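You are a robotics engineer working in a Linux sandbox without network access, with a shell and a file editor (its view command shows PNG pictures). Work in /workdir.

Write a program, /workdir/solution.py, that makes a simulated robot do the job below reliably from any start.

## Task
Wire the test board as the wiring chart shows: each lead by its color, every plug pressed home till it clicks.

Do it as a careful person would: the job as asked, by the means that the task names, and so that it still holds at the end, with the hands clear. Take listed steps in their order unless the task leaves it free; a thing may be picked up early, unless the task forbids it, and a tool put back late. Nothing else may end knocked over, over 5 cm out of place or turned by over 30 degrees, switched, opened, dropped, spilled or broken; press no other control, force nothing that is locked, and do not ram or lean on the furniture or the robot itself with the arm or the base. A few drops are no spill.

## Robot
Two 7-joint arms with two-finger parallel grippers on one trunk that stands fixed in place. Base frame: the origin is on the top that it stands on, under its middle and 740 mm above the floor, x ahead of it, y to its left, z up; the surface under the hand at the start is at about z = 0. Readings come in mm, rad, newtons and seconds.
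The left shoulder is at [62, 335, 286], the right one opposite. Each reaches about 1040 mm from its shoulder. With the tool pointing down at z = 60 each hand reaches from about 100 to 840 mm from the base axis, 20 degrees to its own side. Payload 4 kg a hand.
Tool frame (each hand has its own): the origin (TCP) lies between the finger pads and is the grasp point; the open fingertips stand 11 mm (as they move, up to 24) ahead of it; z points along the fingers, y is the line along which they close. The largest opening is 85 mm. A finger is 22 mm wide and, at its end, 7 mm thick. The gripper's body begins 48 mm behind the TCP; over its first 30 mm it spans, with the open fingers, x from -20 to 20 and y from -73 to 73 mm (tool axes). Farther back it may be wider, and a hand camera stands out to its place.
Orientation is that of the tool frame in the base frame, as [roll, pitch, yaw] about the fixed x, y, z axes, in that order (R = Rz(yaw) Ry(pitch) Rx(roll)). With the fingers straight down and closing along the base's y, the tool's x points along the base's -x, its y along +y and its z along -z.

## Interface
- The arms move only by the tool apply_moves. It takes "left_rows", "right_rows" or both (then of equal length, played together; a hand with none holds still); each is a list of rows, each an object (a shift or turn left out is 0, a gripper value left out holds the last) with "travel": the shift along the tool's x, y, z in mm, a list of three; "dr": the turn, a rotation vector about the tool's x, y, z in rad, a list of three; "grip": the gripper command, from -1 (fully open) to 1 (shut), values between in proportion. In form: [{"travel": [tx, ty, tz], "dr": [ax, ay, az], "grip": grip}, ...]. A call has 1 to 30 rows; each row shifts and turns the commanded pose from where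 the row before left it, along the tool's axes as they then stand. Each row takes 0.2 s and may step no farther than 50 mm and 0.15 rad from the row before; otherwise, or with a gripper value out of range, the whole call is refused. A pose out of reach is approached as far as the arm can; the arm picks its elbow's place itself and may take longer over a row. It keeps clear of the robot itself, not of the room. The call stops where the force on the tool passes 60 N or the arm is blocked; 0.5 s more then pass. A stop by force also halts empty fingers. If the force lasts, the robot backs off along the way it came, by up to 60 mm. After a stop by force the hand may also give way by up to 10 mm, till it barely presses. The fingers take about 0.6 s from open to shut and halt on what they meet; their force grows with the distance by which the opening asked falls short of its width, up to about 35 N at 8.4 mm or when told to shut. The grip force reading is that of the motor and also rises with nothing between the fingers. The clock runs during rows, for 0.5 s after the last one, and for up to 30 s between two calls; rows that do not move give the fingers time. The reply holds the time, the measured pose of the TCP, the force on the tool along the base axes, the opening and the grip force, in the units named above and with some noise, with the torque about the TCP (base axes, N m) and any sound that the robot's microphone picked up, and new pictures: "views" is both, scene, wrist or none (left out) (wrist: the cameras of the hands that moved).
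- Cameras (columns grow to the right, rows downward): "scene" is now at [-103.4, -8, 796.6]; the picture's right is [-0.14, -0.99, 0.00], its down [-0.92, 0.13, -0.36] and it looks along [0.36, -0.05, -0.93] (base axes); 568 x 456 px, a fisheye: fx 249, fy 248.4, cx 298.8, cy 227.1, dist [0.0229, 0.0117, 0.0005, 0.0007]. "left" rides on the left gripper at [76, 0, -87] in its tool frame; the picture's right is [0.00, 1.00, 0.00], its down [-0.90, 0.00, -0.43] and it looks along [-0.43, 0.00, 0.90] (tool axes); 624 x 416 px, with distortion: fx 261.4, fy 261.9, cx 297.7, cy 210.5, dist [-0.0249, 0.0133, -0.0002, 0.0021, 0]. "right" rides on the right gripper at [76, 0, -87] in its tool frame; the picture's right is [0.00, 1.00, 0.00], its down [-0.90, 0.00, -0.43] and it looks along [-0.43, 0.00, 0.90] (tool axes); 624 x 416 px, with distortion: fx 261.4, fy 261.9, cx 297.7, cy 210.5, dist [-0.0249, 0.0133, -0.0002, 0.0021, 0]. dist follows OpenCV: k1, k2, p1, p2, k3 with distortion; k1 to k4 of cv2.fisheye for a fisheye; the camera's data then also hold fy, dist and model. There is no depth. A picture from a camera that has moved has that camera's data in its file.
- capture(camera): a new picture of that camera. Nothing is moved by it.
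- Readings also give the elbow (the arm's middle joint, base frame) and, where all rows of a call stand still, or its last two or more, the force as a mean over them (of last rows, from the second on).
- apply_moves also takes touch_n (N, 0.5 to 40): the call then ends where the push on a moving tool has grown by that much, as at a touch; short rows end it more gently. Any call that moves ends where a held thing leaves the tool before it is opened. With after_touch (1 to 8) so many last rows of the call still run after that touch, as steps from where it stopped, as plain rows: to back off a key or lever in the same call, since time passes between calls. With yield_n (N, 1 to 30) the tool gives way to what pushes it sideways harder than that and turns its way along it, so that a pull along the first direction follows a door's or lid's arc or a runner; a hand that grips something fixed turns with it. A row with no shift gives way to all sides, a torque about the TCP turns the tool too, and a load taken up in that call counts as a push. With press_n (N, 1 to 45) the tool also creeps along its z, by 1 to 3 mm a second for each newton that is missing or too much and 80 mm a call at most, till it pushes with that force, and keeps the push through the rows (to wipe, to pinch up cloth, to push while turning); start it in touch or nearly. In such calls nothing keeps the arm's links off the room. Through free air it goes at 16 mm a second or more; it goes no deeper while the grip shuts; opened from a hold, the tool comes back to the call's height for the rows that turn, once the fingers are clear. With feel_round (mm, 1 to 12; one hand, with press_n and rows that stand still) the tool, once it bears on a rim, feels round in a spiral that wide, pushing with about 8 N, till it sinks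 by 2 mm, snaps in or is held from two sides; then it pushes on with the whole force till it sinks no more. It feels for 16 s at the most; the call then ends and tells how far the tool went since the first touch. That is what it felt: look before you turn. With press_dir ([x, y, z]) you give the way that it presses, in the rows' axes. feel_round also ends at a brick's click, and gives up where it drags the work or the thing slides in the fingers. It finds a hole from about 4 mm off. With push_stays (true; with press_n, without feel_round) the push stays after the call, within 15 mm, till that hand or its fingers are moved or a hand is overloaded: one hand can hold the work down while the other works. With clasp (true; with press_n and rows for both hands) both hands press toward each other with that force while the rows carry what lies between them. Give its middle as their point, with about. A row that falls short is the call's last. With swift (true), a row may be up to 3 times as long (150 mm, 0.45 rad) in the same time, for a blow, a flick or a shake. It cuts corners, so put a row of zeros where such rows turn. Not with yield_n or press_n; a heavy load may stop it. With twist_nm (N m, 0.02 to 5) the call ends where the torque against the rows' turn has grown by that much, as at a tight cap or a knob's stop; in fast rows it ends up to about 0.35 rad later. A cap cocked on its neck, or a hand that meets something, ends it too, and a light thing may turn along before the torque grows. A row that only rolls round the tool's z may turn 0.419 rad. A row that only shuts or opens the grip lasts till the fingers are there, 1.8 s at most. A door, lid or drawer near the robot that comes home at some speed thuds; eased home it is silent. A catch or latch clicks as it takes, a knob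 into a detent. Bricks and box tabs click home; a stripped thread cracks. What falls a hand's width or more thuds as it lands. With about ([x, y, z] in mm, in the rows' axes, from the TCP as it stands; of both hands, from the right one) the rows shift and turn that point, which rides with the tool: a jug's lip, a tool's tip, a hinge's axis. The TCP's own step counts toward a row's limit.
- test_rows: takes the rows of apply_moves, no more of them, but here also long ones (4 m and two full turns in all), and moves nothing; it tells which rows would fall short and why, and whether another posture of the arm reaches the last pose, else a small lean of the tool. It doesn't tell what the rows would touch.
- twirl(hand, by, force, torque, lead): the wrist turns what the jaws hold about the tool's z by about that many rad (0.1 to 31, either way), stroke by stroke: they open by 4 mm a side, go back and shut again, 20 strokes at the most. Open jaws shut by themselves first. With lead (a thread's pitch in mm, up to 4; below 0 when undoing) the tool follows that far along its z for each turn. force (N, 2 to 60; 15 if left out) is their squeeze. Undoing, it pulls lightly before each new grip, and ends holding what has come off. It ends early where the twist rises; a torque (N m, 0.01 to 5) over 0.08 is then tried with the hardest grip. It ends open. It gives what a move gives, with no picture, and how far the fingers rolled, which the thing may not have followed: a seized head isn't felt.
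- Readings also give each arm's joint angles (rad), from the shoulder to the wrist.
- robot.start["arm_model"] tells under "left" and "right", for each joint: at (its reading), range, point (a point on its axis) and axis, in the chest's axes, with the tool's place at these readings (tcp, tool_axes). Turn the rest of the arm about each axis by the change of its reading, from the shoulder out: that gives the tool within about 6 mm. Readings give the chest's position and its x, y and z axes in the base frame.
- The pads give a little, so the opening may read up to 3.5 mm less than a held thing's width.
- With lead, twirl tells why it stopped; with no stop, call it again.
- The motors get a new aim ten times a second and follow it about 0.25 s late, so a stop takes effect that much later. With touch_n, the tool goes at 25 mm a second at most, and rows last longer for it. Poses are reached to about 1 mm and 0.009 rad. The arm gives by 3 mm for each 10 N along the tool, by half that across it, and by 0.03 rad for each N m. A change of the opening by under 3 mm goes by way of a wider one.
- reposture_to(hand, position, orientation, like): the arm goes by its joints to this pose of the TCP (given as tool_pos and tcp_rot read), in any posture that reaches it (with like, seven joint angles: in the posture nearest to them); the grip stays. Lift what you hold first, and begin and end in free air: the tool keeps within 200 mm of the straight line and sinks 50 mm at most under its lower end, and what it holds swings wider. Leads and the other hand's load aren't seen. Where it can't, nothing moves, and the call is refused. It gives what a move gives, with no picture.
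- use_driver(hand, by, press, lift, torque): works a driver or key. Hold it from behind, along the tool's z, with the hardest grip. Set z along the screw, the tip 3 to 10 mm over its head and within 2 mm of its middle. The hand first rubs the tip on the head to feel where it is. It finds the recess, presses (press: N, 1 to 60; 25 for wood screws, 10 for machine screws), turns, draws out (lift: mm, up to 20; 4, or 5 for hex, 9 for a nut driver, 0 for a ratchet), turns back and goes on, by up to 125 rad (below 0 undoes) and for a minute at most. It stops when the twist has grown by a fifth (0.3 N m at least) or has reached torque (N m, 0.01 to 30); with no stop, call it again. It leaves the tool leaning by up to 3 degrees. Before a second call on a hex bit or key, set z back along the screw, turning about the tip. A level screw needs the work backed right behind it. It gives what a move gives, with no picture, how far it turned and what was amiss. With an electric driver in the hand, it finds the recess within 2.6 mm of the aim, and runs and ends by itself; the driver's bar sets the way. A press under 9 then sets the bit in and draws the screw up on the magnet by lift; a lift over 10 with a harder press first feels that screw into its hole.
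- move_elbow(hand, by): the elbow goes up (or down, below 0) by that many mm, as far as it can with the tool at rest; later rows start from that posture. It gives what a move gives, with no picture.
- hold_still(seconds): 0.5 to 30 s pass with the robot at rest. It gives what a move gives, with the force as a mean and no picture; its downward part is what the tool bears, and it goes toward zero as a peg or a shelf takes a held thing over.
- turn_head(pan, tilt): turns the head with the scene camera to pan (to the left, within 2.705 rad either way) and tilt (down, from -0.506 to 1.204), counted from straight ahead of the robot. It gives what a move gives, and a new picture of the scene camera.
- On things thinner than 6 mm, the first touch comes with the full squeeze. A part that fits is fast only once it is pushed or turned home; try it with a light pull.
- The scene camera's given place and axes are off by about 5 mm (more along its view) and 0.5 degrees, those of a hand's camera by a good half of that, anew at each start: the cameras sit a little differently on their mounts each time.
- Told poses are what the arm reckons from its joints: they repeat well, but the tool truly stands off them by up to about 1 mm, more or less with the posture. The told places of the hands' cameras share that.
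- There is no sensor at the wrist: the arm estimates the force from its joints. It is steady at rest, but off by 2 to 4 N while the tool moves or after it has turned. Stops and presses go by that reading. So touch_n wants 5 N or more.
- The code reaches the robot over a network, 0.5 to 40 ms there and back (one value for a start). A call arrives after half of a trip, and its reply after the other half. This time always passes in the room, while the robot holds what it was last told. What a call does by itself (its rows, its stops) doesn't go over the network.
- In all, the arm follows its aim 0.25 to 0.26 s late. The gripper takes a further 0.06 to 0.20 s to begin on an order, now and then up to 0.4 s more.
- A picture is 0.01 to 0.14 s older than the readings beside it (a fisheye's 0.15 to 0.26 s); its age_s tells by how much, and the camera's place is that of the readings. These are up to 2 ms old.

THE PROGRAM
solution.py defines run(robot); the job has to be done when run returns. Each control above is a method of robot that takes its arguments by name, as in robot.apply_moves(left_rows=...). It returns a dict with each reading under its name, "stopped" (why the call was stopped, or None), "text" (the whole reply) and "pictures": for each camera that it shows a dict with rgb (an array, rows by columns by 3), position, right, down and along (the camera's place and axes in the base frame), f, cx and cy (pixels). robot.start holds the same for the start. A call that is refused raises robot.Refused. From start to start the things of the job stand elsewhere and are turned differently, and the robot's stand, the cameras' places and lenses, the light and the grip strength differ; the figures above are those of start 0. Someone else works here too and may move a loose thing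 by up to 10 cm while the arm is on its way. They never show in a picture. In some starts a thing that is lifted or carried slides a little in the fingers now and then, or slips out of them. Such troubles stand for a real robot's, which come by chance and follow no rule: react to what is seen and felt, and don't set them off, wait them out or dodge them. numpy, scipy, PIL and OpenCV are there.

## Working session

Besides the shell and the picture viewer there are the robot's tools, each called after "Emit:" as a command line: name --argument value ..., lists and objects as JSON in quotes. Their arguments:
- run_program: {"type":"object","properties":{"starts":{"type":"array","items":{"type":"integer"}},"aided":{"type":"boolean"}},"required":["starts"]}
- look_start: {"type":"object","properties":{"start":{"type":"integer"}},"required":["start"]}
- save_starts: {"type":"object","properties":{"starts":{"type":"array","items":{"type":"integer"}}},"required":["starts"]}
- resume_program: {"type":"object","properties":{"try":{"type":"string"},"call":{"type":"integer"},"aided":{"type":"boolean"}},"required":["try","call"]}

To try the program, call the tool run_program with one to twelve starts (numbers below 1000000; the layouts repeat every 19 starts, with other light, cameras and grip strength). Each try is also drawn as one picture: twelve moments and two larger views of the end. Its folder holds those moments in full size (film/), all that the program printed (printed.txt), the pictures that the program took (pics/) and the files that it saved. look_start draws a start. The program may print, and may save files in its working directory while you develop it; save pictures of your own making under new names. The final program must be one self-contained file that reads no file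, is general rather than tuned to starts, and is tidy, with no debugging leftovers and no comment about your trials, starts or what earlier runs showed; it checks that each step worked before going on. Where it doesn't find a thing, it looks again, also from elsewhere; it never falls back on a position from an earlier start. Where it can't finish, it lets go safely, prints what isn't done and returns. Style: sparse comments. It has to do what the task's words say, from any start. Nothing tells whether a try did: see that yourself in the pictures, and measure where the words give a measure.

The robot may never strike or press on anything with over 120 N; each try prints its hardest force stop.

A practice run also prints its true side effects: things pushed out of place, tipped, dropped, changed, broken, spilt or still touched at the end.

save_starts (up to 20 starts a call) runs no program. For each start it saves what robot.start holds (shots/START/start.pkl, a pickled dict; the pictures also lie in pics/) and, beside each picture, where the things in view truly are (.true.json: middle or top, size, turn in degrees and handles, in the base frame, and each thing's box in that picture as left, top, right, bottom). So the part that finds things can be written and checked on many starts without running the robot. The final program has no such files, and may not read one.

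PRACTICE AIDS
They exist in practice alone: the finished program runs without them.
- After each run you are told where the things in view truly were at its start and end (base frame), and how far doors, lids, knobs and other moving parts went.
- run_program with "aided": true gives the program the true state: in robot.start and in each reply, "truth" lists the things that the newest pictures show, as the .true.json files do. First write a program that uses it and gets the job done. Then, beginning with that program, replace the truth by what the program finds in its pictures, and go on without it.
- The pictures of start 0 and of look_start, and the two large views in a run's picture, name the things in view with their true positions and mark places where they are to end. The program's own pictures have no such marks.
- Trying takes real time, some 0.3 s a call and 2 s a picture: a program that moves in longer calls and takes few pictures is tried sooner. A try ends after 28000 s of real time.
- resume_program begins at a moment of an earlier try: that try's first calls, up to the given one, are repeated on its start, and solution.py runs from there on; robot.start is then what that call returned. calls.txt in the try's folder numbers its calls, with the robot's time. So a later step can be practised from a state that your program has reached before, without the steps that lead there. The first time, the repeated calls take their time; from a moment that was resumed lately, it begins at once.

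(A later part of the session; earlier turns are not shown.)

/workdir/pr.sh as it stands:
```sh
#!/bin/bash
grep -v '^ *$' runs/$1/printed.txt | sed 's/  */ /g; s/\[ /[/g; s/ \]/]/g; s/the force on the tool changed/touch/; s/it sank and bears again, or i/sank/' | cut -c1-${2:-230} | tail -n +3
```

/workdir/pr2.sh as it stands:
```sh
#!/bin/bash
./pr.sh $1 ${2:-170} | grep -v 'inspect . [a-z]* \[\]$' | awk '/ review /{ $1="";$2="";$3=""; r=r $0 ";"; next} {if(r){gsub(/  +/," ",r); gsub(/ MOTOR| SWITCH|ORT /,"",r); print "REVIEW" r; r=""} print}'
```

```bash
cd /workdir && ./pr2.sh 014_start4 | grep -v ' held \| push \|station' | cut -c1-200
```

```text
[141 #58] inspect r red ['0.96 [174. -194. 6.9] h23 [0. -0. 1.]', '0.96 [157.5 -154.9 6.6] h22 [-0. -0. 1.]']
[141 #58] plans ['POWER r 1.8 (46, 1.3) 32 br0/17', 'POWER r 1.8 (46, 1.3) 32 br0/20']
[146 #61] hover 1.00 [157.9 -155. 7.] h22 [-0. -0. 1.] ([158.0, -156.0, 7.0], 23.0, 90)
[191 #89] SEATED ('POWER', 'red')
[200 #94] inspect r red ['0.96 [180.1 -168.5 7.4] h42 [0. -0. 1.]']
[200 #94] plans ['BATTERY r 2.0 (46, 1.3) 32 br0/25']
[211 #98] hover 0.97 [180.7 -168.4 8.] h42 [0. -0.1 1.] ([180.0, -169.0, 7.0], 42.0, 90)
[256 #127] SEATED ('BATTERY', 'red')
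[279 #137] inspect l blue ['0.96 [157.1 407.5 7.6] h-20 [0. 0.1 1.]', '0.95 [141.6 368.4 7.5] h-20 [-0. 0.1 1.]']
[279 #137] plans ['INTAKE MOTOR l 3.5 (46, 1.3) 26 br0/25', 'INTAKE MOTOR l 2.9 (46, 1.3) 32 br0/25']
[284 #140] hover 1.00 [142. 367.9 6.9] h-21 [0. 0. 1.] ([140.0, 370.0, 7.0], -21.0, 90)
[332 #167] SEATED ('INTAKE MOTOR', 'blue')
[339 #172] inspect l blue ['0.93 [206.5 382.2 8.] h-28 [-0. 0.1 1.]']
[339 #172] plans ['PORT 5 l 1.6 (46, 1.3) 32 br0/25']
[352 #176] hover 0.94 [207.1 381.8 8.4] h-27 [-0. 0.1 1.] ([206.0, 384.0, 8.0], 250.0, 90)
[426 #213] SEATED ('PORT 5', 'blue')
[442 #221] inspect r white ['0.98 [156.7 -378.8 6.] h-9 [-0. 0. 1.]', '0.94 [163.9 -336.8 5.8] h-9 [0. 0. 1.]']
[442 #221] plans ['BUMP SWITCH r 3.0 (46, 1.3) 32 br0/25', 'BUMP SWITCH r 3.0 (46, 1.3) 32 br0/25']
[447 #224] hover 0.95 [163.9 -336.7 5.7] h-9 [0. 0. 1.] ([162.0, -337.0, 7.0], -10.0, 90)
[494 #251] SEATED ('BUMP SWITCH', 'white')
[504 #257] inspect r white ['0.94 [269.5 -266.1 7.7] h62 [-0. 0.1 1.]']
[504 #257] plans ['PORT 8 r 2.0 (46, 1.3) 32 br0/25']
[514 #260] hover 0.83 [269.9 -266.5 7.7] h62 [0. 0.2 1.] ([268.0, -268.0, 8.0], 228.0, 90)
[560 #289] SEATED ('PORT 8', 'white')
[578 #298] inspect l yellow ['0.82 [298.7 298.6 13.] h-24 [-0.3 0.2 0.9]', '0.36 [282.8 319.8 11.1] h-47 [0.3 0. 0.9]']
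[578 #298] plans []
[578 #298] tow right 1.4 [298.7 298.6 36.8] 25 [0. 0. -1.]
[603 #310] pinched [0.1 0.3 -0.6] 14.0
[610 #314] laid [240.3 360.4 13.1] -24.09354851357867 14.0
The yellow lead: its plug had to be moved to where a hand can take it.
[633 #327] inspect l yellow ['0.81 [227.2 380.5 8.7] h-52 [-0. -0.2 1.]', '0.66 [237.8 354.9 10.9] h-43 [0.1 -0.4 0.9]', '0.32 [256.2 339.6 8.8] h122 [-0. -0.2 1.]']
[633 #327] plans ['LEFT MOTOR l 9.1 (38, 1.3) 32 br0/25', 'LEFT MOTOR l 3.0 (30, 1.3) 32 br0/25']
[641 #331] hover 0.75 [238.7 353.7 10.8] h-43 [-0. -0.7 0.7] ([235.0, 354.0, 8.0], 79.0, 90)
!! [644 #334] apply_moves stopped in row 1 (left hand): the force on the tool passed its limit at 60 N (the readings are from after the stop); the commanded pose is now t
[644 #334] regrip 0 3.7
The yellow lead: the fingers didn't close on the plug's sides.
[677 #347] inspect r green ['0.94 [145. -95.5 8.6] h-4 [-0. -0.2 1.]', '0.94 [150. -61.2 8.6] h-18 [-0. -0.2 1.]']
[677 #347] plans ['RIGHT MOTOR r 9.0 (46, 1.3) 32 br0/25', 'RIGHT MOTOR r 3.5 (46, 1.3) 26 br0/25']
[685 #351] hover 0.98 [150.8 -60.9 7.8] h-19 [0. -0.1 1.] ([148.0, -61.0, 8.0], 38.0, 90)
[736 #378] SEATED ('RIGHT MOTOR', 'green')
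[743 #383] inspect r green ['0.91 [176.6 -123.7 7.1] h-25 [0. 0. 1.]', '0.36 [294.4 -203.2 7.1] h22 [0. -0. 1.]', '0.31 [272.5 -181.6 7.] h137 [-0. 0. 1.]']
[743 #383] plans ['PORT 3 r 1.8 (46, 1.3) 32 br0/25']
[755 #387] hover 0.99 [177.3 -123.7 7.5] h-26 [0. 0. 1.] ([175.0, -123.0, 7.0], -26.0, 90)
[805 #416] SEATED ('PORT 3', 'green')
[824 #425] inspect l yellow ['0.94 [504.8 318.7 10.6] h-154 [-0. 0.4 0.9]', '0.91 [412.9 395.6 8.2] h-111 [0. -0.2 1.]', '0.47 [380.2 276.8 38.9] h-97 [0.4 -0.1 0.9]']
[824 #425] plans ['LEFT MOTOR l 5.6 (30, 5) 26 br0/25', 'LEFT MOTOR l 2.9 (22, 1.3) 32 br0/25']
[842 #430] hover 0.21 [412.1 394.2 8.2] h-112 [-0. -0.2 1.] ([414.0, 397.0, 7.0], 69.0, 90)
The yellow lead: the plug is no longer where it was.
[867 #440] inspect l yellow ['0.92 [503.7 316.8 9.5] h-158 [-0.1 -0.1 1.]', '0.76 [413.4 394.8 7.8] h-112 [0. -0.2 1.]']
[867 #440] plans ['LEFT MOTOR l 4.4 (46, 1.3) 32 br0/14', 'LEFT MOTOR l 4.0 (22, 1.3) 32 br0/25']
[876 #444] hover 0.23 [412.9 393.1 7.9] h-112 [-0. -0.1 1.] ([414.0, 397.0, 7.0], 69.0, 90)
The yellow lead: the plug is no longer where it was.
[901 #454] inspect l yellow ['0.91 [503.5 317.1 9.4] h-157 [-0.1 -0.1 1.]', '0.77 [413.2 394.3 8.] h-112 [0. -0.2 1.]']
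[901 #454] plans ['LEFT MOTOR l 3.7 (30, 1.3) 26 br0/14', 'LEFT MOTOR l 3.2 (22, 1.3) 32 br0/25']
[911 #458] hover 0.23 [412.9 393.4 8.1] h-112 [-0. -0.2 1.] ([414.0, 397.0, 7.0], 69.0, 90)
The yellow lead: the plug is no longer where it was.
[936 #468] inspect l yellow ['0.91 [503.9 317.1 9.4] h-157 [-0.1 -0.1 1.]', '0.78 [413.5 394.9 8.] h-112 [-0. -0.2 1.]']
[936 #468] plans ['LEFT MOTOR l 4.0 (30, 1.3) 26 br0/14', 'LEFT MOTOR l 2.4 (22, 1.3) 32 br0/25']
[944 #472] hover 0.23 [412.9 393. 8.3] h-112 [-0. -0.2 1.] ([414.0, 397.0, 7.0], 69.0, 90)
The yellow lead: the plug is no longer where it was.
[970 #482] inspect l yellow ['0.92 [503.7 316.7 9.1] h-157 [-0.1 -0.1 1.]', '0.77 [413.4 394.5 7.8] h-112 [-0. -0.2 1.]']
[970 #482] plans ['LEFT MOTOR l 4.4 (46, 1.3) 32 br0/25', 'LEFT MOTOR l 4.0 (22, 1.3) 32 br0/25']
[979 #486] hover 0.22 [413.2 393.6 7.7] h-112 [-0. -0.1 1.] ([414.0, 397.0, 7.0], 69.0, 90)
The yellow lead: the plug is no longer where it was.
[1004 #496] inspect l yellow ['0.92 [503.7 316.8 9.4] h-158 [-0.1 -0.2 1.]', '0.73 [413.4 394.8 7.7] h-112 [-0. -0.2 1.]']
[1004 #496] plans ['LEFT MOTOR l 3.8 (30, 1.3) 26 br0/14', 'LEFT MOTOR l 3.2 (22, 1.3) 32 br0/25']
[1014 #500] hover 0.23 [412.9 393.3 7.9] h-112 [-0. -0.1 1.] ([414.0, 397.0, 7.0], 69.0, 90)
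The yellow lead: the plug is no longer where it was.
[1039 #510] inspect l yellow ['0.92 [503.7 317. 9.8] h-157 [-0.1 -0.1 1.]', '0.75 [413.2 394. 8.1] h-112 [-0. -0.2 1.]']
[1039 #510] plans ['LEFT MOTOR l 4.0 (30, 1.3) 26 br0/14', 'LEFT MOTOR l 2.4 (22, 1.3) 32 br0/25']
[1047 #514] hover 0.23 [412.7 392.7 8.3] h-112 [-0. -0.1 1.] ([414.0, 397.0, 7.0], 69.0, 90)
The yellow lead: the plug is no longer where it was.
[1073 #524] inspect l yellow ['0.91 [503.7 317.2 9.3] h-157 [-0.1 -0.1 1.]', '0.71 [413.8 395.6 8.] h-112 [-0. -0.2 1.]']
[1073 #524] plans ['LEFT MOTOR l 4.4 (46, 1.3) 32 br0/13', 'LEFT MOTOR l 4.0 (22, 1.3) 32 br0/25']
[1082 #528] hover 0.17 [412.6 392.9 8.4] h-111 [-0. -0.1 1.] ([414.0, 397.0, 7.0], 69.0, 90)
The yellow lead: the plug is no longer where it was.
[1107 #538] inspect l yellow ['0.92 [503.9 316.9 9.] h-158 [-0.1 -0.1 1.]', '0.71 [413.6 395.6 7.7] h-112 [0. -0.1 1.]']
[1107 #538] plans ['LEFT MOTOR l 3.8 (30, 1.3) 26 br0/25', 'LEFT MOTOR l 3.2 (22, 1.3) 32 br0/25']
[1116 #542] hover 0.23 [412.6 392.7 7.9] h-112 [-0. -0.1 1.] ([414.0, 397.0, 7.0], 69.0, 90)
The yellow lead: the plug is no longer where it was.
[1142 #552] inspect l yellow ['0.92 [503.8 316.7 9.4] h-158 [-0.1 -0.2 1.]', '0.78 [413.1 394.3 7.8] h-112 [0. -0.2 1.]']
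[1142 #552] plans ['LEFT MOTOR l 4.1 (30, 1.3) 26 br0/14', 'LEFT MOTOR l 2.4 (22, 1.3) 32 br0/25']
[1150 #556] hover 0.23 [412.6 393. 7.9] h-112 [-0. -0.1 1.] ([414.0, 397.0, 7.0], 69.0, 90)
The yellow lead: the plug is no longer where it was.
REVIEW POWER 0.62 3.0; BATTERY 0.84 -0.3; RIGHT 0.66 -2.0; P3 0.80 0.3; P5 0.77 1.5; INTAKE 0.91 2.2; P8 0.57 -1.0; BUMP 0.30 0.0;
Not done: yellow plug in LEFT MOTOR, yellow plug in PORT 2
[1187 #570] END 8 cpu 90 ['snap', 'snap', 'snap', 'snap', 'snap', 'snap', 'thud', 'snap', 'snap']
```

```bash
cd /workdir && cat src/c_cam.py src/d_plug.py && cat lg.py hd.py
```

```text
# ---------------------------------------------------------------- pictures

class View:
    """A picture with its camera. The mount's error is a shift and a turn in the camera's axes."""

    def __init__(self, picture, mount=np.zeros(6)):
        axes = np.array([picture["right"], picture["down"], picture["along"]], float).T
        self.told = Pose(picture["position"], Rotation.from_matrix(axes).as_matrix())
        self.pose = self.told.nudged(mount)
        self.rgb = cv2.GaussianBlur(np.asarray(picture["rgb"], np.float32), (0, 0), 0.6)
        self.focal = np.array([picture["f"], picture.get("fy", picture["f"])], float)
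        self.centre = np.array([picture["cx"], picture["cy"]], float)
        self.dist = np.array(picture.get("dist", np.zeros(5)), float)
        self.fisheye = picture.get("model") == "fisheye"
        self.open = np.ones(self.rgb.shape[:2], np.float32)

    def project(self, points):
        local, d = self.pose.local(points), self.dist
        x, y = np.moveaxis(np.clip(local[..., :2] / np.maximum(local[..., 2:], 1.0), -8, 8), -1, 0)
        r2 = x * x + y * y + 1e-12
        if self.fisheye:
            t = np.arctan(np.sqrt(r2))
            k = t * np.polyval([*d[::-1], 1], t * t) / np.sqrt(r2)
            return np.stack([x * k, y * k], -1) * self.focal + self.centre
        k = np.polyval([d[4], d[1], d[0], 1], np.minimum(r2, 3.0))
        u = x * k + 2 * d[2] * x * y + d[3] * (r2 + 2 * x * x)
        v = y * k + 2 * d[3] * x * y + d[2] * (r2 + 2 * y * y)
        return np.stack([u, v], -1) * self.focal + self.centre

    def rays(self, pixels):
        pixels = np.asarray(pixels, float)
        K = np.array([[self.focal[0], 0, self.centre[0]], [0, self.focal[1], self.centre[1]], [0, 0, 1]])
        flat = (cv2.fisheye if self.fisheye else cv2).undistortPoints(pixels.reshape(-1, 1, 2), K, self.dist)[:, 0]
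        return unit(np.c_[flat, np.ones(len(flat))] @ self.pose.R.T).reshape(*pixels.shape[:-1], 3)

    def at_height(self, pixels, z):
        rays = self.rays(pixels)
        return self.pose.p + rays * (z - self.pose.p[2]) / np.minimum(rays[..., 2:], -1e-3)

    def scale(self, point):
        """Pixels for each mm at a point."""
        return self.focal[0] / max(self.pose.local(point)[2], 1.0)

    def colours(self, points):
        return sample(self.rgb, self.project(points))

    def sees(self, points):
        return sample(self.open, self.project(points)) > 0.99

    def hide(self, points, rim=2):
        """Marks the pixels that the hull of these points covers."""
        points = points[self.pose.local(points)[:, 2] > 5]
        if len(points) > 2:
            hull = cv2.convexHull(np.int32(np.round(self.project(points))))
            cv2.fillConvexPoly(self.open, hull, 0)
            cv2.polylines(self.open, [hull], True, 0, max(1, 2 * rim))

    def hide_rod(self, a, b, radius):
        ball = radius * unit(box_skin((-1, -1, -1), (1, 1, 1), 0.7))
        stops = np.linspace(a, b, 5)
        for start, end in zip(stops, stops[1:]):
            if self.pose.local((start + end) / 2)[2] > radius:
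                self.hide(np.r_[start + ball, end + ball])


def sample(image, pixels):
    flat = np.float32(pixels).reshape(-1, 2)
    padded = np.resize(flat, (len(flat) // 512 + 1, 512, 2))
    values = cv2.remap(image, padded, None, cv2.INTER_LINEAR).reshape(-1, *image.shape[2:])
    return values[:len(flat)].reshape((*np.shape(pixels)[:-1], *image.shape[2:]))


def ramp(values, zero, one):
    return np.clip((values - zero) / (one - zero), 0, 1).astype(np.float32)


def disc(radius):
    r = int(radius)
    return np.uint8(np.hypot(*np.mgrid[-r:r + 1, -r:r + 1]) <= radius)


def wood(rgb):
    r, g, b = np.moveaxis(np.log(rgb + 8), -1, 0)
    return ramp(r - b, 0.25, 0.42) * ramp(g - b, 0.14, 0.26) * ramp(r - g, 0.0, 0.06)


def find_board(view):
    """The board's rough pose, by matching its bare wood."""
    grid = Room.grid(BOARD_SIZE[2])
    plan = np.float32((wood(view.colours(grid)) - 0.4) * view.sees(grid))
    patch = np.stack([*np.mgrid[-66:67, -66:67] * Room.CELL, np.zeros((133, 133))], -1)
    best = (0.0, None)
    for yaw in np.arange(-60, 60, 1.0):
        local = (patch @ turn(Z, yaw))[..., :2]
        beyond = (abs(local) - BOARD_SIZE[:2] / 2).max(-1)
        shape = np.float32(2.0 * (beyond < 0) - (beyond < 20))
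        for middle, size, _ in HOUSINGS:
            shape[(abs(local - middle) < np.array(size) / 2).all(-1)] = -1
        _, score, _, (j, i) = cv2.minMaxLoc(cv2.filter2D(plan, -1, shape / abs(shape).sum()))
        if score > best[0]:
            best = score, Pose(grid[i, j] * (1, 1, 0), turn(Z, yaw))
    return best[1] if best[0] > 0.15 else None


# ---------------------------------------------------------------- plugs

def hue_match(rgb, colour):
    r, g, b = np.moveaxis(np.log(rgb + 20), -1, 0)
    if colour == "red":
        return (r - g - abs(g - b)) / 0.55
    if colour == "yellow":
        return (g - b - 1.5 * abs(r - g)) / 0.5
    if colour == "green":
        return np.minimum(0.7 * (g - r), g - b) / 0.28
    return (b - g - 0.6 * abs(g - r)) / 0.27


def matte(view, colour, scale):
    """About 1 where a lead of that colour shows and 0 elsewhere; scale is in pixels for each mm."""
    if colour != "white":
        return np.float32(np.clip(hue_match(view.rgb, colour) - 0.15, 0, 1.1) / 0.85)
    blue = view.rgb[..., 2]
    usual = np.median(blue[view.open > 0])
    speckle = 255 * (np.indices(blue.shape).sum(0) % 2)
    ground = cv2.medianBlur(np.uint8(np.where((view.open > 0) & (blue > 0.55 * usual), blue, speckle)), 2 * int(45 * min(scale, 2)) + 1)
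    ground = np.clip(ground, 0.7 * usual, 1.6 * usual) + 20
    light = (np.log((blue + 20) / ground) - 0.04) / np.clip(np.log(260 / ground), 0.15, 0.38)
    vivid = np.ptp(view.rgb, axis=2) / (view.rgb.max(2) + 20)
    return np.float32(np.clip(light, 0, 1.3)) * ramp(vivid, 0.33, 0.22)


def plug_edges():
    """Points on the body's edges with each edge's direction and the normals of its two faces."""
    rows = []
    for along, one, two in ((X, Y, Z), (Y, X, Z), (Z, X, Y)):
        for a in (one, -one):
            for b in (two, -two):
                shares = (-0.75, -0.25, 0.25, 0.75) if along[0] else (-0.65, 0.65)
                rows += [((a + b + share * along) * BODY, along, a, b) for share in shares]
    return np.moveaxis(np.array(rows), 1, 0)


def plug_contour(eye, places, turns, colour, edges=plug_edges()):
    """The outline of plugs in their own frame: points, tangents, outward directions and weights.
    Of a white plug only the upper face stands out from the table."""
    points, tangents, a, b = edges
    eyes = np.einsum("ni,nij->nj", eye - places, turns)
    sight = unit(eyes[:, None] - points)
    across = np.cross(tangents, sight)
    if colour == "white":
        top = np.eye(3)[abs(turns[:, 2]).argmax(1)] * turns[:, 2]
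        shows_a, shows_b, weights = top @ a.T > 0, top @ b.T > 0, 1 - a[:, 0]
    else:
        shows_a, shows_b, weights = (sight * a).sum(-1) > 0, (sight * b).sum(-1) > 0, 1
    weights = weights * norm(across) * (shows_a != shows_b)
    outward = unit(across) * np.sign((across * np.where(shows_a[..., None], b, a)).sum(-1))[..., None]
    rounding = 1.3 * (abs(outward).sum(-1, keepdims=True) - 1)
    depth, radius = np.repeat([[-17.0, -19.5, -22.0, -27.0], [3.4, 3.0, 2.6, 2.0]], 2, 1)
    side = np.cross(X, unit(eyes))[:, None] * np.tile([1, -1], 4)[:, None]
    sleeve = depth[:, None] * X + radius[:, None] * unit(side)
    return (np.concatenate([points - rounding * outward, sleeve], 1), np.r_[tangents, [X] * 8],
            np.concatenate([outward, unit(side)], 1), np.concatenate([weights, 0.8 * norm(side) ** 2], 1))


def plug_scores(view, image, colour, places, turns, margin):
    """How well plugs at these poses match a matte, and how much of each is in view."""
    points, _, outward, weights = plug_contour(view.pose.p, places, turns, colour)
    inner, outer = (view.project(places[:, None] + (points + d * outward) @ turns.transpose(0, 2, 1)) for d in (-margin, margin))
    seen = weights * (np.minimum(sample(view.open, inner), sample(view.open, outer)) > 0.99)
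    contrast = np.minimum(sample(image, inner) - sample(image, outer), 0.8) / 0.8
    solid = np.minimum(sample(image, view.project(places)) / 0.5, 1)
    return solid * (seen * contrast).sum(1) / weights.sum(1), seen.sum(1) / weights.sum(1)


def fit_plug(views, mattes, colour, pose, prior, spans=(4, 3, 2, 1.5)):
    def misses(step):
        moved = pose.nudged(step)
        return np.concatenate([((view.project(moved(points)) - pixels) * normals).sum(1) * weights
                               for view, (points, pixels, normals, weights) in zip(views, steps)] + [prior(moved)])

    for span in spans:
        steps = []
        for view, image in zip(views, mattes):
            (points,), tangents, (outward,), (weights,) = plug_contour(view.pose.p, pose.p[None], pose.R[None], colour)
            pixels, normals, clear = find_steps(view, image, pose(points), tangents @ pose.R.T, outward @ pose.R.T,
                                                np.clip(span * view.scale(pose.p), 1, 12))
            steps.append((points, pixels, normals, np.sqrt(weights) * ramp(clear, 0.06, 0.3)))
        pose = pose.nudged(least_squares(misses, np.zeros(6), loss="soft_l1", f_scale=0.7,
                                         x_scale=(1, 1, 1, 0.1, 0.1, 0.1), max_nfev=12).x)
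    return pose


def rest_height(pose):
    up = abs(pose.R[2])
    return max(up @ BODY, up @ (23, 2.5, 3))


def lying(pose):
    """How unlike a plug that lies on one of its faces a pose is."""
    up, lowest = pose.R[2], pose.p[2] - rest_height(pose)
    return np.array([2 * min(lowest, 0), lowest / 12 + 2 * np.tanh(lowest / 3), 5 * up[0], 5 * up[1] * up[2]])


def trace_lead(views, mattes, plug, steps):
    """Follows the cable from a plug in steps of 6 mm: its points, and how clearly each shows."""
    ring = np.radians(np.arange(0, 360, 45))
    bends = np.r_[[[0, 0]], 0.13 * np.c_[np.cos(ring), np.sin(ring)], 0.3 * np.c_[np.cos(ring), np.sin(ring)]]
    paths, shows, totals = plug([[(-17, 0, 0), (-23, 0, 0)]]), np.zeros((1, 0)), np.zeros(1)
    for _ in range(steps):
        along = unit(paths[:, -1] - paths[:, -2])
        across = unit(np.cross(along, (0.01, 0.02, 1)))
        ways = unit(along[:, None] + bends @ np.stack([across, np.cross(along, across)], 1))
        points = paths[:, -1:] + 6 * ways
        ridges = []
        for view, image in zip(views, mattes):
            aside = 5 * unit(np.cross(ways, points - view.pose.p))
            middle, one, other = (sample(image, view.project(points + d)) for d in (0, aside, -aside))
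            ridges.append(np.where(view.sees(points), ramp(middle - (one + other) / 2, 0, 0.6), 0.3))
        show = (np.min(ridges, 0) + np.mean(ridges, 0)) / 2
        total = (totals[:, None] + show - 2.5 * norm(bends) ** 2 + np.minimum(points[..., 2], 0)).ravel()
        order = np.argsort(-total)
        distinct = np.unique(np.round(points.reshape(-1, 3)[order] / 1.5), axis=0, return_index=True)[1]
        parent, bend = np.divmod(order[np.sort(distinct)[:40]], len(bends))
        paths = np.concatenate([paths[parent], points[parent, bend][:, None]], 1)
        shows, totals = np.c_[shows[parent], show[parent, bend]], total[parent * len(bends) + bend]
    return paths[0, 2:], shows[0]


def find_plugs(views, colour, allowed):
    """Poses of the plugs of one colour that the last view shows where allowed(points) holds, the clearest first."""
    def scores(places, turns, margin):
        score, seen = np.array([plug_scores(v, m, colour, places, turns, margin) for v, m in zip(views, mattes)]).sum(0)
        return score / np.maximum(seen, 0.6 + 0.2 * len(views))

    mattes = [matte(view, colour, view.focal[0] / view.pose.p[2]) for view in views]
    view, heights = views[-1], (7, 12, 19, 27, 35, 43, 51, 60)
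    pixels = np.moveaxis(np.indices(view.open.shape)[::-1], 0, -1)
    thick = ndimage.distance_transform_edt(mattes[-1] * view.open > 0.35)
    pixels, thick = pixels[thick > 2], thick[thick > 2]
    if not len(pixels):
        return []
    ground = view.at_height(pixels, BODY[2])
    thick = thick * view.pose.local(ground)[:, 2] / view.focal[0]
    order = [k for k in np.argsort(-thick) if 4.5 < thick[k] < 18]
    seeds = pixels[order][np.unique(np.round(ground[order, :2] / 4), axis=0, return_index=True)[1]]
    places = np.concatenate([view.at_height(seeds, z) for z in heights]) if len(seeds) else np.zeros((0, 3))
    places = places[allowed(places)]
    for other, image in zip(views, mattes):
        places = places[~other.sees(places) | (sample(cv2.blur(image, (3, 3)), other.project(places)) > 0.35)]
    if not len(places):
        return []
    turns = turn(Z, np.arange(0, 360, 15.0))
    table = np.array([scores(places, np.broadcast_to(R, (len(places), 3, 3)), 3.0) for R in turns]) - places[:, 2] / 600
    found, left = [], table.max(0)
    for _ in range(8):
        k = left.argmax()
        if left[k] < 0.25:
            break
        for R in turn(Z, [0, 180]) @ turns[table[:, k].argmax()]:
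            pose = fit_plug(views, mattes, colour, Pose(places[k], R), lying)
            cable = trace_lead(views, mattes, pose, 6)[1].mean()
            found.append((scores(pose.p[None], pose.R[None], 1.8)[0] * (0.5 + 0.5 * ramp(cable, 0.1, 0.6)), pose))
        left[norm(np.cross(places - places[k], unit(places[k] - view.pose.p))) < 9] = 0
    plugs = []
    for score, pose in sorted(found, key=lambda f: -f[0]):
        sight = unit(pose.p - view.pose.p)
        if score > 0.25 and allowed(pose.p[None])[0] and all(norm(np.cross(pose.p - other.p, sight)) > 13 for _, other in plugs):
            plugs.append((score, pose))
    return plugs


def standing_plug(views, mattes, colour, board, name):
    """How clearly a plug of this colour stands in a socket, and how far it stands above its home."""
    yaws = (0, 30, 60, 90, 120, 150) if name in ROUND_SOCKETS else (0,)
    x, y, proud, yaw = np.array(list(product((-1.5, 0, 1.5), (-1.5, 0, 1.5), range(-2, 11), yaws))).T
    places, turns = board(SOCKETS[name] + np.c_[x, y, BODY[0] + proud]), board.R @ turn(Z, yaw) @ turn(Y, 90)
    score, seen = np.sum([plug_scores(v, m, colour, places, turns, 1.8) for v, m in zip(views, mattes)], 0)
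    score = score / np.maximum(seen, 1)
    return score.max(), proud[score > score.max() - 0.03].mean()
import pickle,sys,cv2,numpy as np
from mont import tile,save
def L(run): return pickle.load(open(f'runs/{run}/log.pkl','rb'))
def show(out,items,cols=3,scale=1.0):
    ims=[]
    for r in items:
        for h,p in r['pictures'].items():
            im=cv2.resize(np.ascontiguousarray(p['rgb']).astype(np.uint8),None,fx=scale,fy=scale,interpolation=cv2.INTER_CUBIC)
            cv2.putText(im,f"{r['n']} {r['tag']} {h}",(5,20),0,.6,(255,0,255),2); ims.append(im)
    save('v/'+out+'.png',tile(ims,cols))
if __name__=='__main__':
    out,scale,cols=sys.argv[1],float(sys.argv[2]),int(sys.argv[3]); items=[]
    for a in sys.argv[4:]:
        run,sel=a.split(':'); st,log=L(run)
        for s in sel.split(','):
            if '-' in s: lo,hi=map(int,s.split('-')); items+=[r for r in log if lo<=r['n']<=hi]
            else: items+=[r for r in log if r['tag']==s or str(r['n'])==s]
    show(out,items,cols,scale); print([(r['n'],r['tag']) for r in items])
from lg import *
from data import mkview,toolpose,hand
from sol import *
np.set_printoptions(precision=1,suppress=True,linewidth=200)
def calof(log): return [r for r in log if 'cal' in r][0]['cal']
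def tplug(r,c,near):
    c=[t for t in r.get('truth',[]) if t['name']==c+' plug']
    return min(c,key=lambda t:norm(np.array(t['centre'])-near)) if c else None
def helds(runs):
    for run in runs:
        st,log=L(run); cal=calof(log)
        for r in log:
            if r['tag']=='held':
                h=hand(r); T=toolpose(r,h); t=tplug(r,r['hold'][0],T.p)
                if t is None or norm(T.local(t['centre']))>45: continue
                lean=np.degrees(np.arctan2(T.R[2,0],-T.R[2,2]))
                yield run,r,mkview(r,cal[h][2]),T,T.local(t['centre']),t['tilt'],lean
import os
def setup(run):
    st,log=L(run); e=[r for r in log if 'cal' in r][0]; cal=e['cal']
    if run.startswith('012'):
        f=f'v/cal_{run}.pkl'
        if not os.path.exists(f):
            for h in SIDE:
                rs=[r for r in log if hand(r)==h][4:8]
                b,m,_=calibrate([mkview(r) for r in rs],[toolpose(r,h) for r in rs],rs[0][h+'_finger_gap'],Pose(*cal[h][:2]).shifted((0,0,-cal[h][0][2]))); cal[h]=(b.p,b.R,m)
            pickle.dump(cal,open(f,'wb'))
        e['cal']=cal=pickle.load(open(f,'rb'))
    class Rb: start=st
    job=Job(Rb); room=job.room
    for a in job.arms: a.board=Pose(*cal[a.hand][:2]); a.mount=cal[a.hand][2]
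    room.board=job.left.board.toward(job.right.board,.5); room.chart=Pose(*e['chart']); room.wall=room.chart.p[0]+CHART_FOOT; room.tall,room.low=e['tall'],e['low']
    job.wiring=dict(red=('BATTERY','POWER'),yellow=('LEFT MOTOR','PORT 2'),green=('RIGHT MOTOR','PORT 3'),blue=('INTAKE MOTOR','PORT 5'),white=('BUMP SWITCH','PORT 8'))
    def V(r): return mkview(r,cal[hand(r)][2])
    return job,log,V
def at(job,log,n):
    r=[r for r in log if r['n']<=n][-1]; job.link.readings.update(r)
    s=[x for x in log if x['n']<=n and 'seated' in x]; job.room.seated=dict(s[-1]['seated'])
    for a in job.arms: a.aim=a.pose
    return r
```

```bash
cd /workdir && ./pr2.sh 014_start0 | sed -n '1,75p' | cut -c1-230
```

```text
[156 #59] inspect r red ['0.97 [242.3 -335.3 6.1] h-14 [0. -0. 1.]', '0.94 [232.3 -376. 6.3] h-15 [0. 0. 1.]']
[156 #59] plans ['POWER r 2.2 (46, 1.3) 32 br0/25', 'POWER r 2.5 (46, 1.3) 32 br0/25']
[161 #62] hover 1.00 [242.3 -335.2 6.] h-13 [0. -0. 1.] ([243.0, -335.0, 7.0], -14.0, 90)
[168 #67] held gap 16.1 [-5.8 -0. 21.8] 44.0 tilt 90 true [-7.2 0.3 22.4] 90 -103.0
[177 #68] station [-5. -82. 71.] -90 w0.0
 [0.3 -3.9 -0.9] 8.9[186 #75] held gap 16.1 [-10.1 -0. 20.5] 14.5 tilt 39 true [-9. -0.2 20.6] 42 -180.0
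[190 #78] held gap 16.1 [-8.5 -0. 20.5] 17.0 tilt 3 true [-8. -0.4 20.6] 3 -120.0
[192 #80] held gap 16.1 [-8.5 -0. 20.5] 17.0 tilt 0 true [-9.1 -0.4 20.3] 0 -120.0
[195 #82] push [-0.1 -1. 4.2] [0.6 0.2 -1.7] None touch
[197 #83] push [-0. -1. -0.6] [-2.5 -2.1 19.] snap 
[198 #84] push [-0. -1. -0.6] [-2.1 -2.1 19.3] None 
[205 #89] SEATED ('POWER', 'red')
[215 #94] inspect r red ['0.97 [256.6 -330. 7.6] h56 [-0. -0. 1.]']
[215 #94] plans ['BATTERY r 1.8 (46, 1.3) 32 br0/25']
[224 #98] hover 0.97 [256.6 -329.6 7.4] h56 [0. 0. 1.] ([257.0, -329.0, 7.0], 56.0, 90)
[231 #103] held gap 16.1 [-5. -0. 21.8] 46.5 tilt 93 true [-5.8 0.7 21.5] 90 -34.0
[240 #106] station [47.1 0. 73.2] -180 w0.0
 [-4.3 -1.5 -2.] 9.0[250 #113] held gap 16.1 [-9.2 -0. 20.7] 17.0 tilt 42 true [-8. -0.1 20.2] 51 90.0
[256 #116] held gap 16.1 [-8. -0. 22.2] 12.0 tilt 5 true [-7. 0.6 20.8] 13 1.0
[258 #118] held gap 16.1 [-5.2 -0. 23.7] -5.5 tilt 17 true [-7.6 0.4 20.5] 18 1.0
[261 #120] push [0.1 -0.2 2.8] [0. 0.5 2.4] None touch
[263 #121] push [-0. 0.1 2.3] [-4. -2.4 19.7] None 
[279 #122] push [-1.2 0.5 2.6] [-2.7 3.6 7.8] None 
[281 #123] push [-0.4 1. 1.6] [-6. 1.1 20.2] None 
[284 #124] push [-1.4 1.3 2.8] [-5.2 5. 19.2] None 
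[289 #125] push [0.3 1.4 1.1] [-2.4 0.5 18.8] None 
[295 #126] push [-1.5 2. 3.4] [-6.3 4.5 21.8] None 
[298 #127] push [-0.6 2.3 2.3] [-3.4 1.9 18.9] None 
[300 #129] held gap 16.1 [-5.6 -0. 23.7] -5.5 tilt 0 true [-7.3 0.1 21.1] 37 0.0
[303 #131] held gap 16.1 [-6. -0. 23.7] -5.5 tilt 0 true [-8.2 0.3 20.6] 36 30.0
[305 #133] held gap 16.1 [-6.8 -0. 23.7] -5.5 tilt 0 true [-7.5 0.6 21.1] 37 30.0
[308 #135] push [0.1 0.3 2.2] [-0.6 -0.2 0.4] None touch
[309 #136] push [0.1 0.6 1.8] [-5.1 -3.8 19.8] None 
[326 #137] push [0.5 1.4 1.9] [2.2 1. 6.4] None 
[328 #138] push [0.7 1.7 0.9] [-0.4 -2.7 20.2] None 
[331 #139] push [-0.7 1.5 2.1] [-4.1 0.5 21.4] None 
[336 #140] push [0.6 1.6 -0.9] [0.4 -2.1 20.2] None 
[341 #141] push [-2.4 1.7 1.6] [-4.1 3.6 20.7] None 
[345 #142] push [-1. 1.9 -0.4] [-0.5 -1.3 19.] None 
[347 #144] held gap 16.1 [-6.8 -0. 23.7] -3.0 tilt 3 true [-7.1 0. 20.1] 44 30.0
[349 #146] held gap 16.1 [-6.8 -0. 23.7] -3.0 tilt 0 true [-7.1 0.1 20.] 42 30.0
[351 #148] held gap 16.1 [-7.2 -0. 23.7] -3.0 tilt 0 true [-7.6 -0.1 20.5] 45 30.0
[354 #150] push [-0.3 0.3 0.3] [-2. 0.1 6.] None 
[355 #151] push [-0.2 0.4 -0.1] [-5.5 -2.3 20.3] None 
[372 #152] push [0.7 0.6 -0.1] [-0.5 3.1 5.4] None 
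[374 #153] push [1. 1. -1.5] [-2.1 -0.1 18.1] None 
[377 #154] push [-0.5 1. 0.] [-5.5 1.9 21.2] None 
[381 #155] push [1.1 1.4 -3.2] [-1.5 -0.3 20.6] None 
[387 #156] push [-2.2 1.3 -0.2] [-6.2 5. 21.2] None 
[390 #157] push [-0.7 1.6 -2.4] [-4.4 1.2 19.6] None 
[393 #159] held gap 16.1 [-8. -0. 23.7] -3.0 tilt 0 true [-7.3 0.2 20.7] 53 30.0
The red lead: the plug didn't click into BATTERY.
[402 #164] laid [440.1 -280. 5.] 120.54878867970014 16.1
[417 #173] inspect r red ['0.97 [439.6 -275.9 12.3] h116 [-0.4 0.1 0.9]']
[417 #173] plans ['BATTERY r 0.8 (38, 1.3) 32 br0/19']
[423 #176] hover 0.99 [439.5 -275.8 12.6] h117 [-0.4 0.1 0.9] ([440.0, -275.0, 12.0], 116.0, 65)
[429 #181] held gap 16.1 [-4.1 -0. 22.4] 54.5 tilt 67 true [-4.8 -0.2 23.] 65 26.0
[438 #183] station [78. -55.9 73.6] -90 w0.0
 [-1.6 -2.4 -0.4] 9.0[448 #190] held gap 16.1 [-8. -0. 20.9] 9.5 tilt 35 true [-7.7 -0.2 21.6] 36 -180.0
[453 #193] held gap 16.1 [-7.2 -0. 20.9] 9.5 tilt 0 true [-7.8 -0.3 21.7] 1 -180.0
[455 #195] held gap 16.1 [-6.8 -0. 19.4] 7.0 tilt 3 true [-7.9 -0.6 21.9] 1 -180.0
[458 #197] push [-0.2 -0.8 6.9] [0.8 -0.5 -1.8] None touch
[475 #198] push [1.2 -0.7 4.5] [-2.4 -3.4 4.7] None 
[477 #199] push [1.7 -0.9 3.7] [-5.8 -4.7 20.5] None 
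[480 #200] push [1.7 -0.7 3.] [-5.4 -6.1 20.1] None 
[484 #201] push [4. -1. 2.8] [-4. -0.9 20.6] None 
[489 #202] push [3.3 -1. 1.4] [-5.8 -6.6 21.1] snap 
[490 #203] push [3.2 -1. 1.5] [-5.6 -6.5 21.4] None 
[497 #208] SEATED ('BATTERY', 'red')
[519 #219] inspect l blue ['0.96 [135.7 246.7 7.] h-8 [0. 0. 1.]', '0.95 [129.5 205.1 7.3] h-9 [0. -0. 1.]']
[519 #219] plans ['PORT 5 l 3.0 (46, 1.3) 32 br0/25', 'PORT 5 l 3.0 (46, 1.3) 32 br0/25']
[524 #222] hover 0.99 [129.9 205.2 7.4] h-9 [0.1 -0. 1.] ([127.0, 204.0, 7.0], -9.0, 90)
The blue lead: the plug slipped out of the fingers.
REVIEW POWER 0.85 -0.5; BATTERY 0.68 0.0;
[558 #243] inspect l blue ['0.96 [135.7 246.8 7.4] h-8 [0.1 0. 1.]', '0.94 [127.5 207.6 7.3] h-10 [0.1 0. 1.]', '0.48 [141.2 205. 6.8] h-11 [0. -0. 1.]']
```

```bash
cd /workdir && cat t2.py t_h.py hdata.py && python3 t2.py 014_start0:75,80,113,116,118,129,159,195 && ls -t v | head -3
```

```text
from hd import *
import sys
ims=[]
for a in sys.argv[1:]:
    run,ns=a.split(':'); job,log,V=setup(run)
    for r in log:
        if str(r['n']) in ns.split(','):
            v=V(r); h=hand(r); T=toolpose(r,h); H=Hold(*r['hold']); k=5
            c=v.project(T(np.array([-4,0,25.]))).astype(int); x0,y0=c[0]-24,c[1]-38
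            im=cv2.resize(np.ascontiguousarray(r['pictures'][h]['rgb'][y0:y0+100,x0:x0+48]).astype(np.uint8),None,fx=k,fy=k,interpolation=cv2.INTER_CUBIC)
            cv2.putText(im,f"{r['n']} {H.slant:.0f}",(5,20),0,.6,(255,0,255),2); ims.append(im)
save('v/a.png',tile(ims,6))
from hd import *
import time
res=[]
for run in sys.argv[1:]:
    job,log,V=setup(run); prev=None
    for r in log:
        if r['tag']!='held': continue
        h=hand(r); T=toolpose(r,h); t=tplug(r,r['hold'][0],T.p)
        if t is None: continue
        m=T.local(t['centre']); lean=np.degrees(np.arctan2(T.R[2,0],-T.R[2,2]))
        H=Hold(*r['hold'][:3],r['hold'][-1])
        if abs(lean+8)<1: H=prev
        t0=time.process_time(); prev=F=H.measured(V(r),T); t0=time.process_time()-t0
        ts=min(t['tilt']-lean,-t['tilt']-lean,key=lambda s:abs(s-F.slant)); tip=Hold(H.colour,m,ts,H.wide).tip
        e=[F.slant-ts,*(F.tip-tip)[[0,2]]]; res.append([H.slant>30,*e])
        if abs(e[0])>6 or norm(np.array(e[1:]))>4: print(run[-2:],r['n'],H.colour,f'{H.slant:.0f} {ts:.0f}',np.array(e))
res=np.array(res)
for k in (1,0): print(res[res[:,0]==k].mean(0),res[res[:,0]==k].std(0),t0)
from hd import *
import glob
def collect(runs):
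    out=[]
    for run in runs:
        job,log,V=setup(run); last=None
        for r in log:
            if r['tag']!='held': last=None if r['tag'] else last; continue
            h=hand(r); T=toolpose(r,h); t=tplug(r,r['hold'][0],T.p)
            if t is None or norm(T.local(t['centre']))>40: continue
            m=T.local(t['centre']); lean=np.degrees(np.arctan2(T.R[2,0],-T.R[2,2])); H=Hold(*r['hold'][:3],r['hold'][-1])
            kind=0 if last is None else 1 if abs(lean-25)<1 else 2 if T.p[2]>125 else 3
            ts=t['tilt']-lean
            if kind>1 and t['tilt']<30: ts=min(ts,-t['tilt']-lean,key=lambda s:abs(s-last))
            last=ts
            out.append(dict(run=run,n=r['n'],view=V(r),T=T,H=H,m=m*(1,0,1),slant=ts,kind=kind,lean=lean,hand=h))
    return out
if __name__=='__main__':
    D=collect(sorted(os.path.basename(os.path.dirname(f)) for p in sys.argv[1:] for f in glob.glob(f'runs/{p}_*/log.pkl')))
    for d in D: d['view'].rgb=d['view'].rgb.astype(np.float16); d['view'].open=None
    pickle.dump(D,open('v/holds.pkl','wb')); print(len(D))
    for k in range(4):
        a=np.array([[*d['m'][[0,2]],d['slant'],d['slant']+d['lean']] for d in D if d['kind']==k and d['run']>'013' and (k==0 or abs(d['slant'])<30)]); print(k,len(a),a.mean(0),a.std(0))
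a.png
src014
after.txt
```

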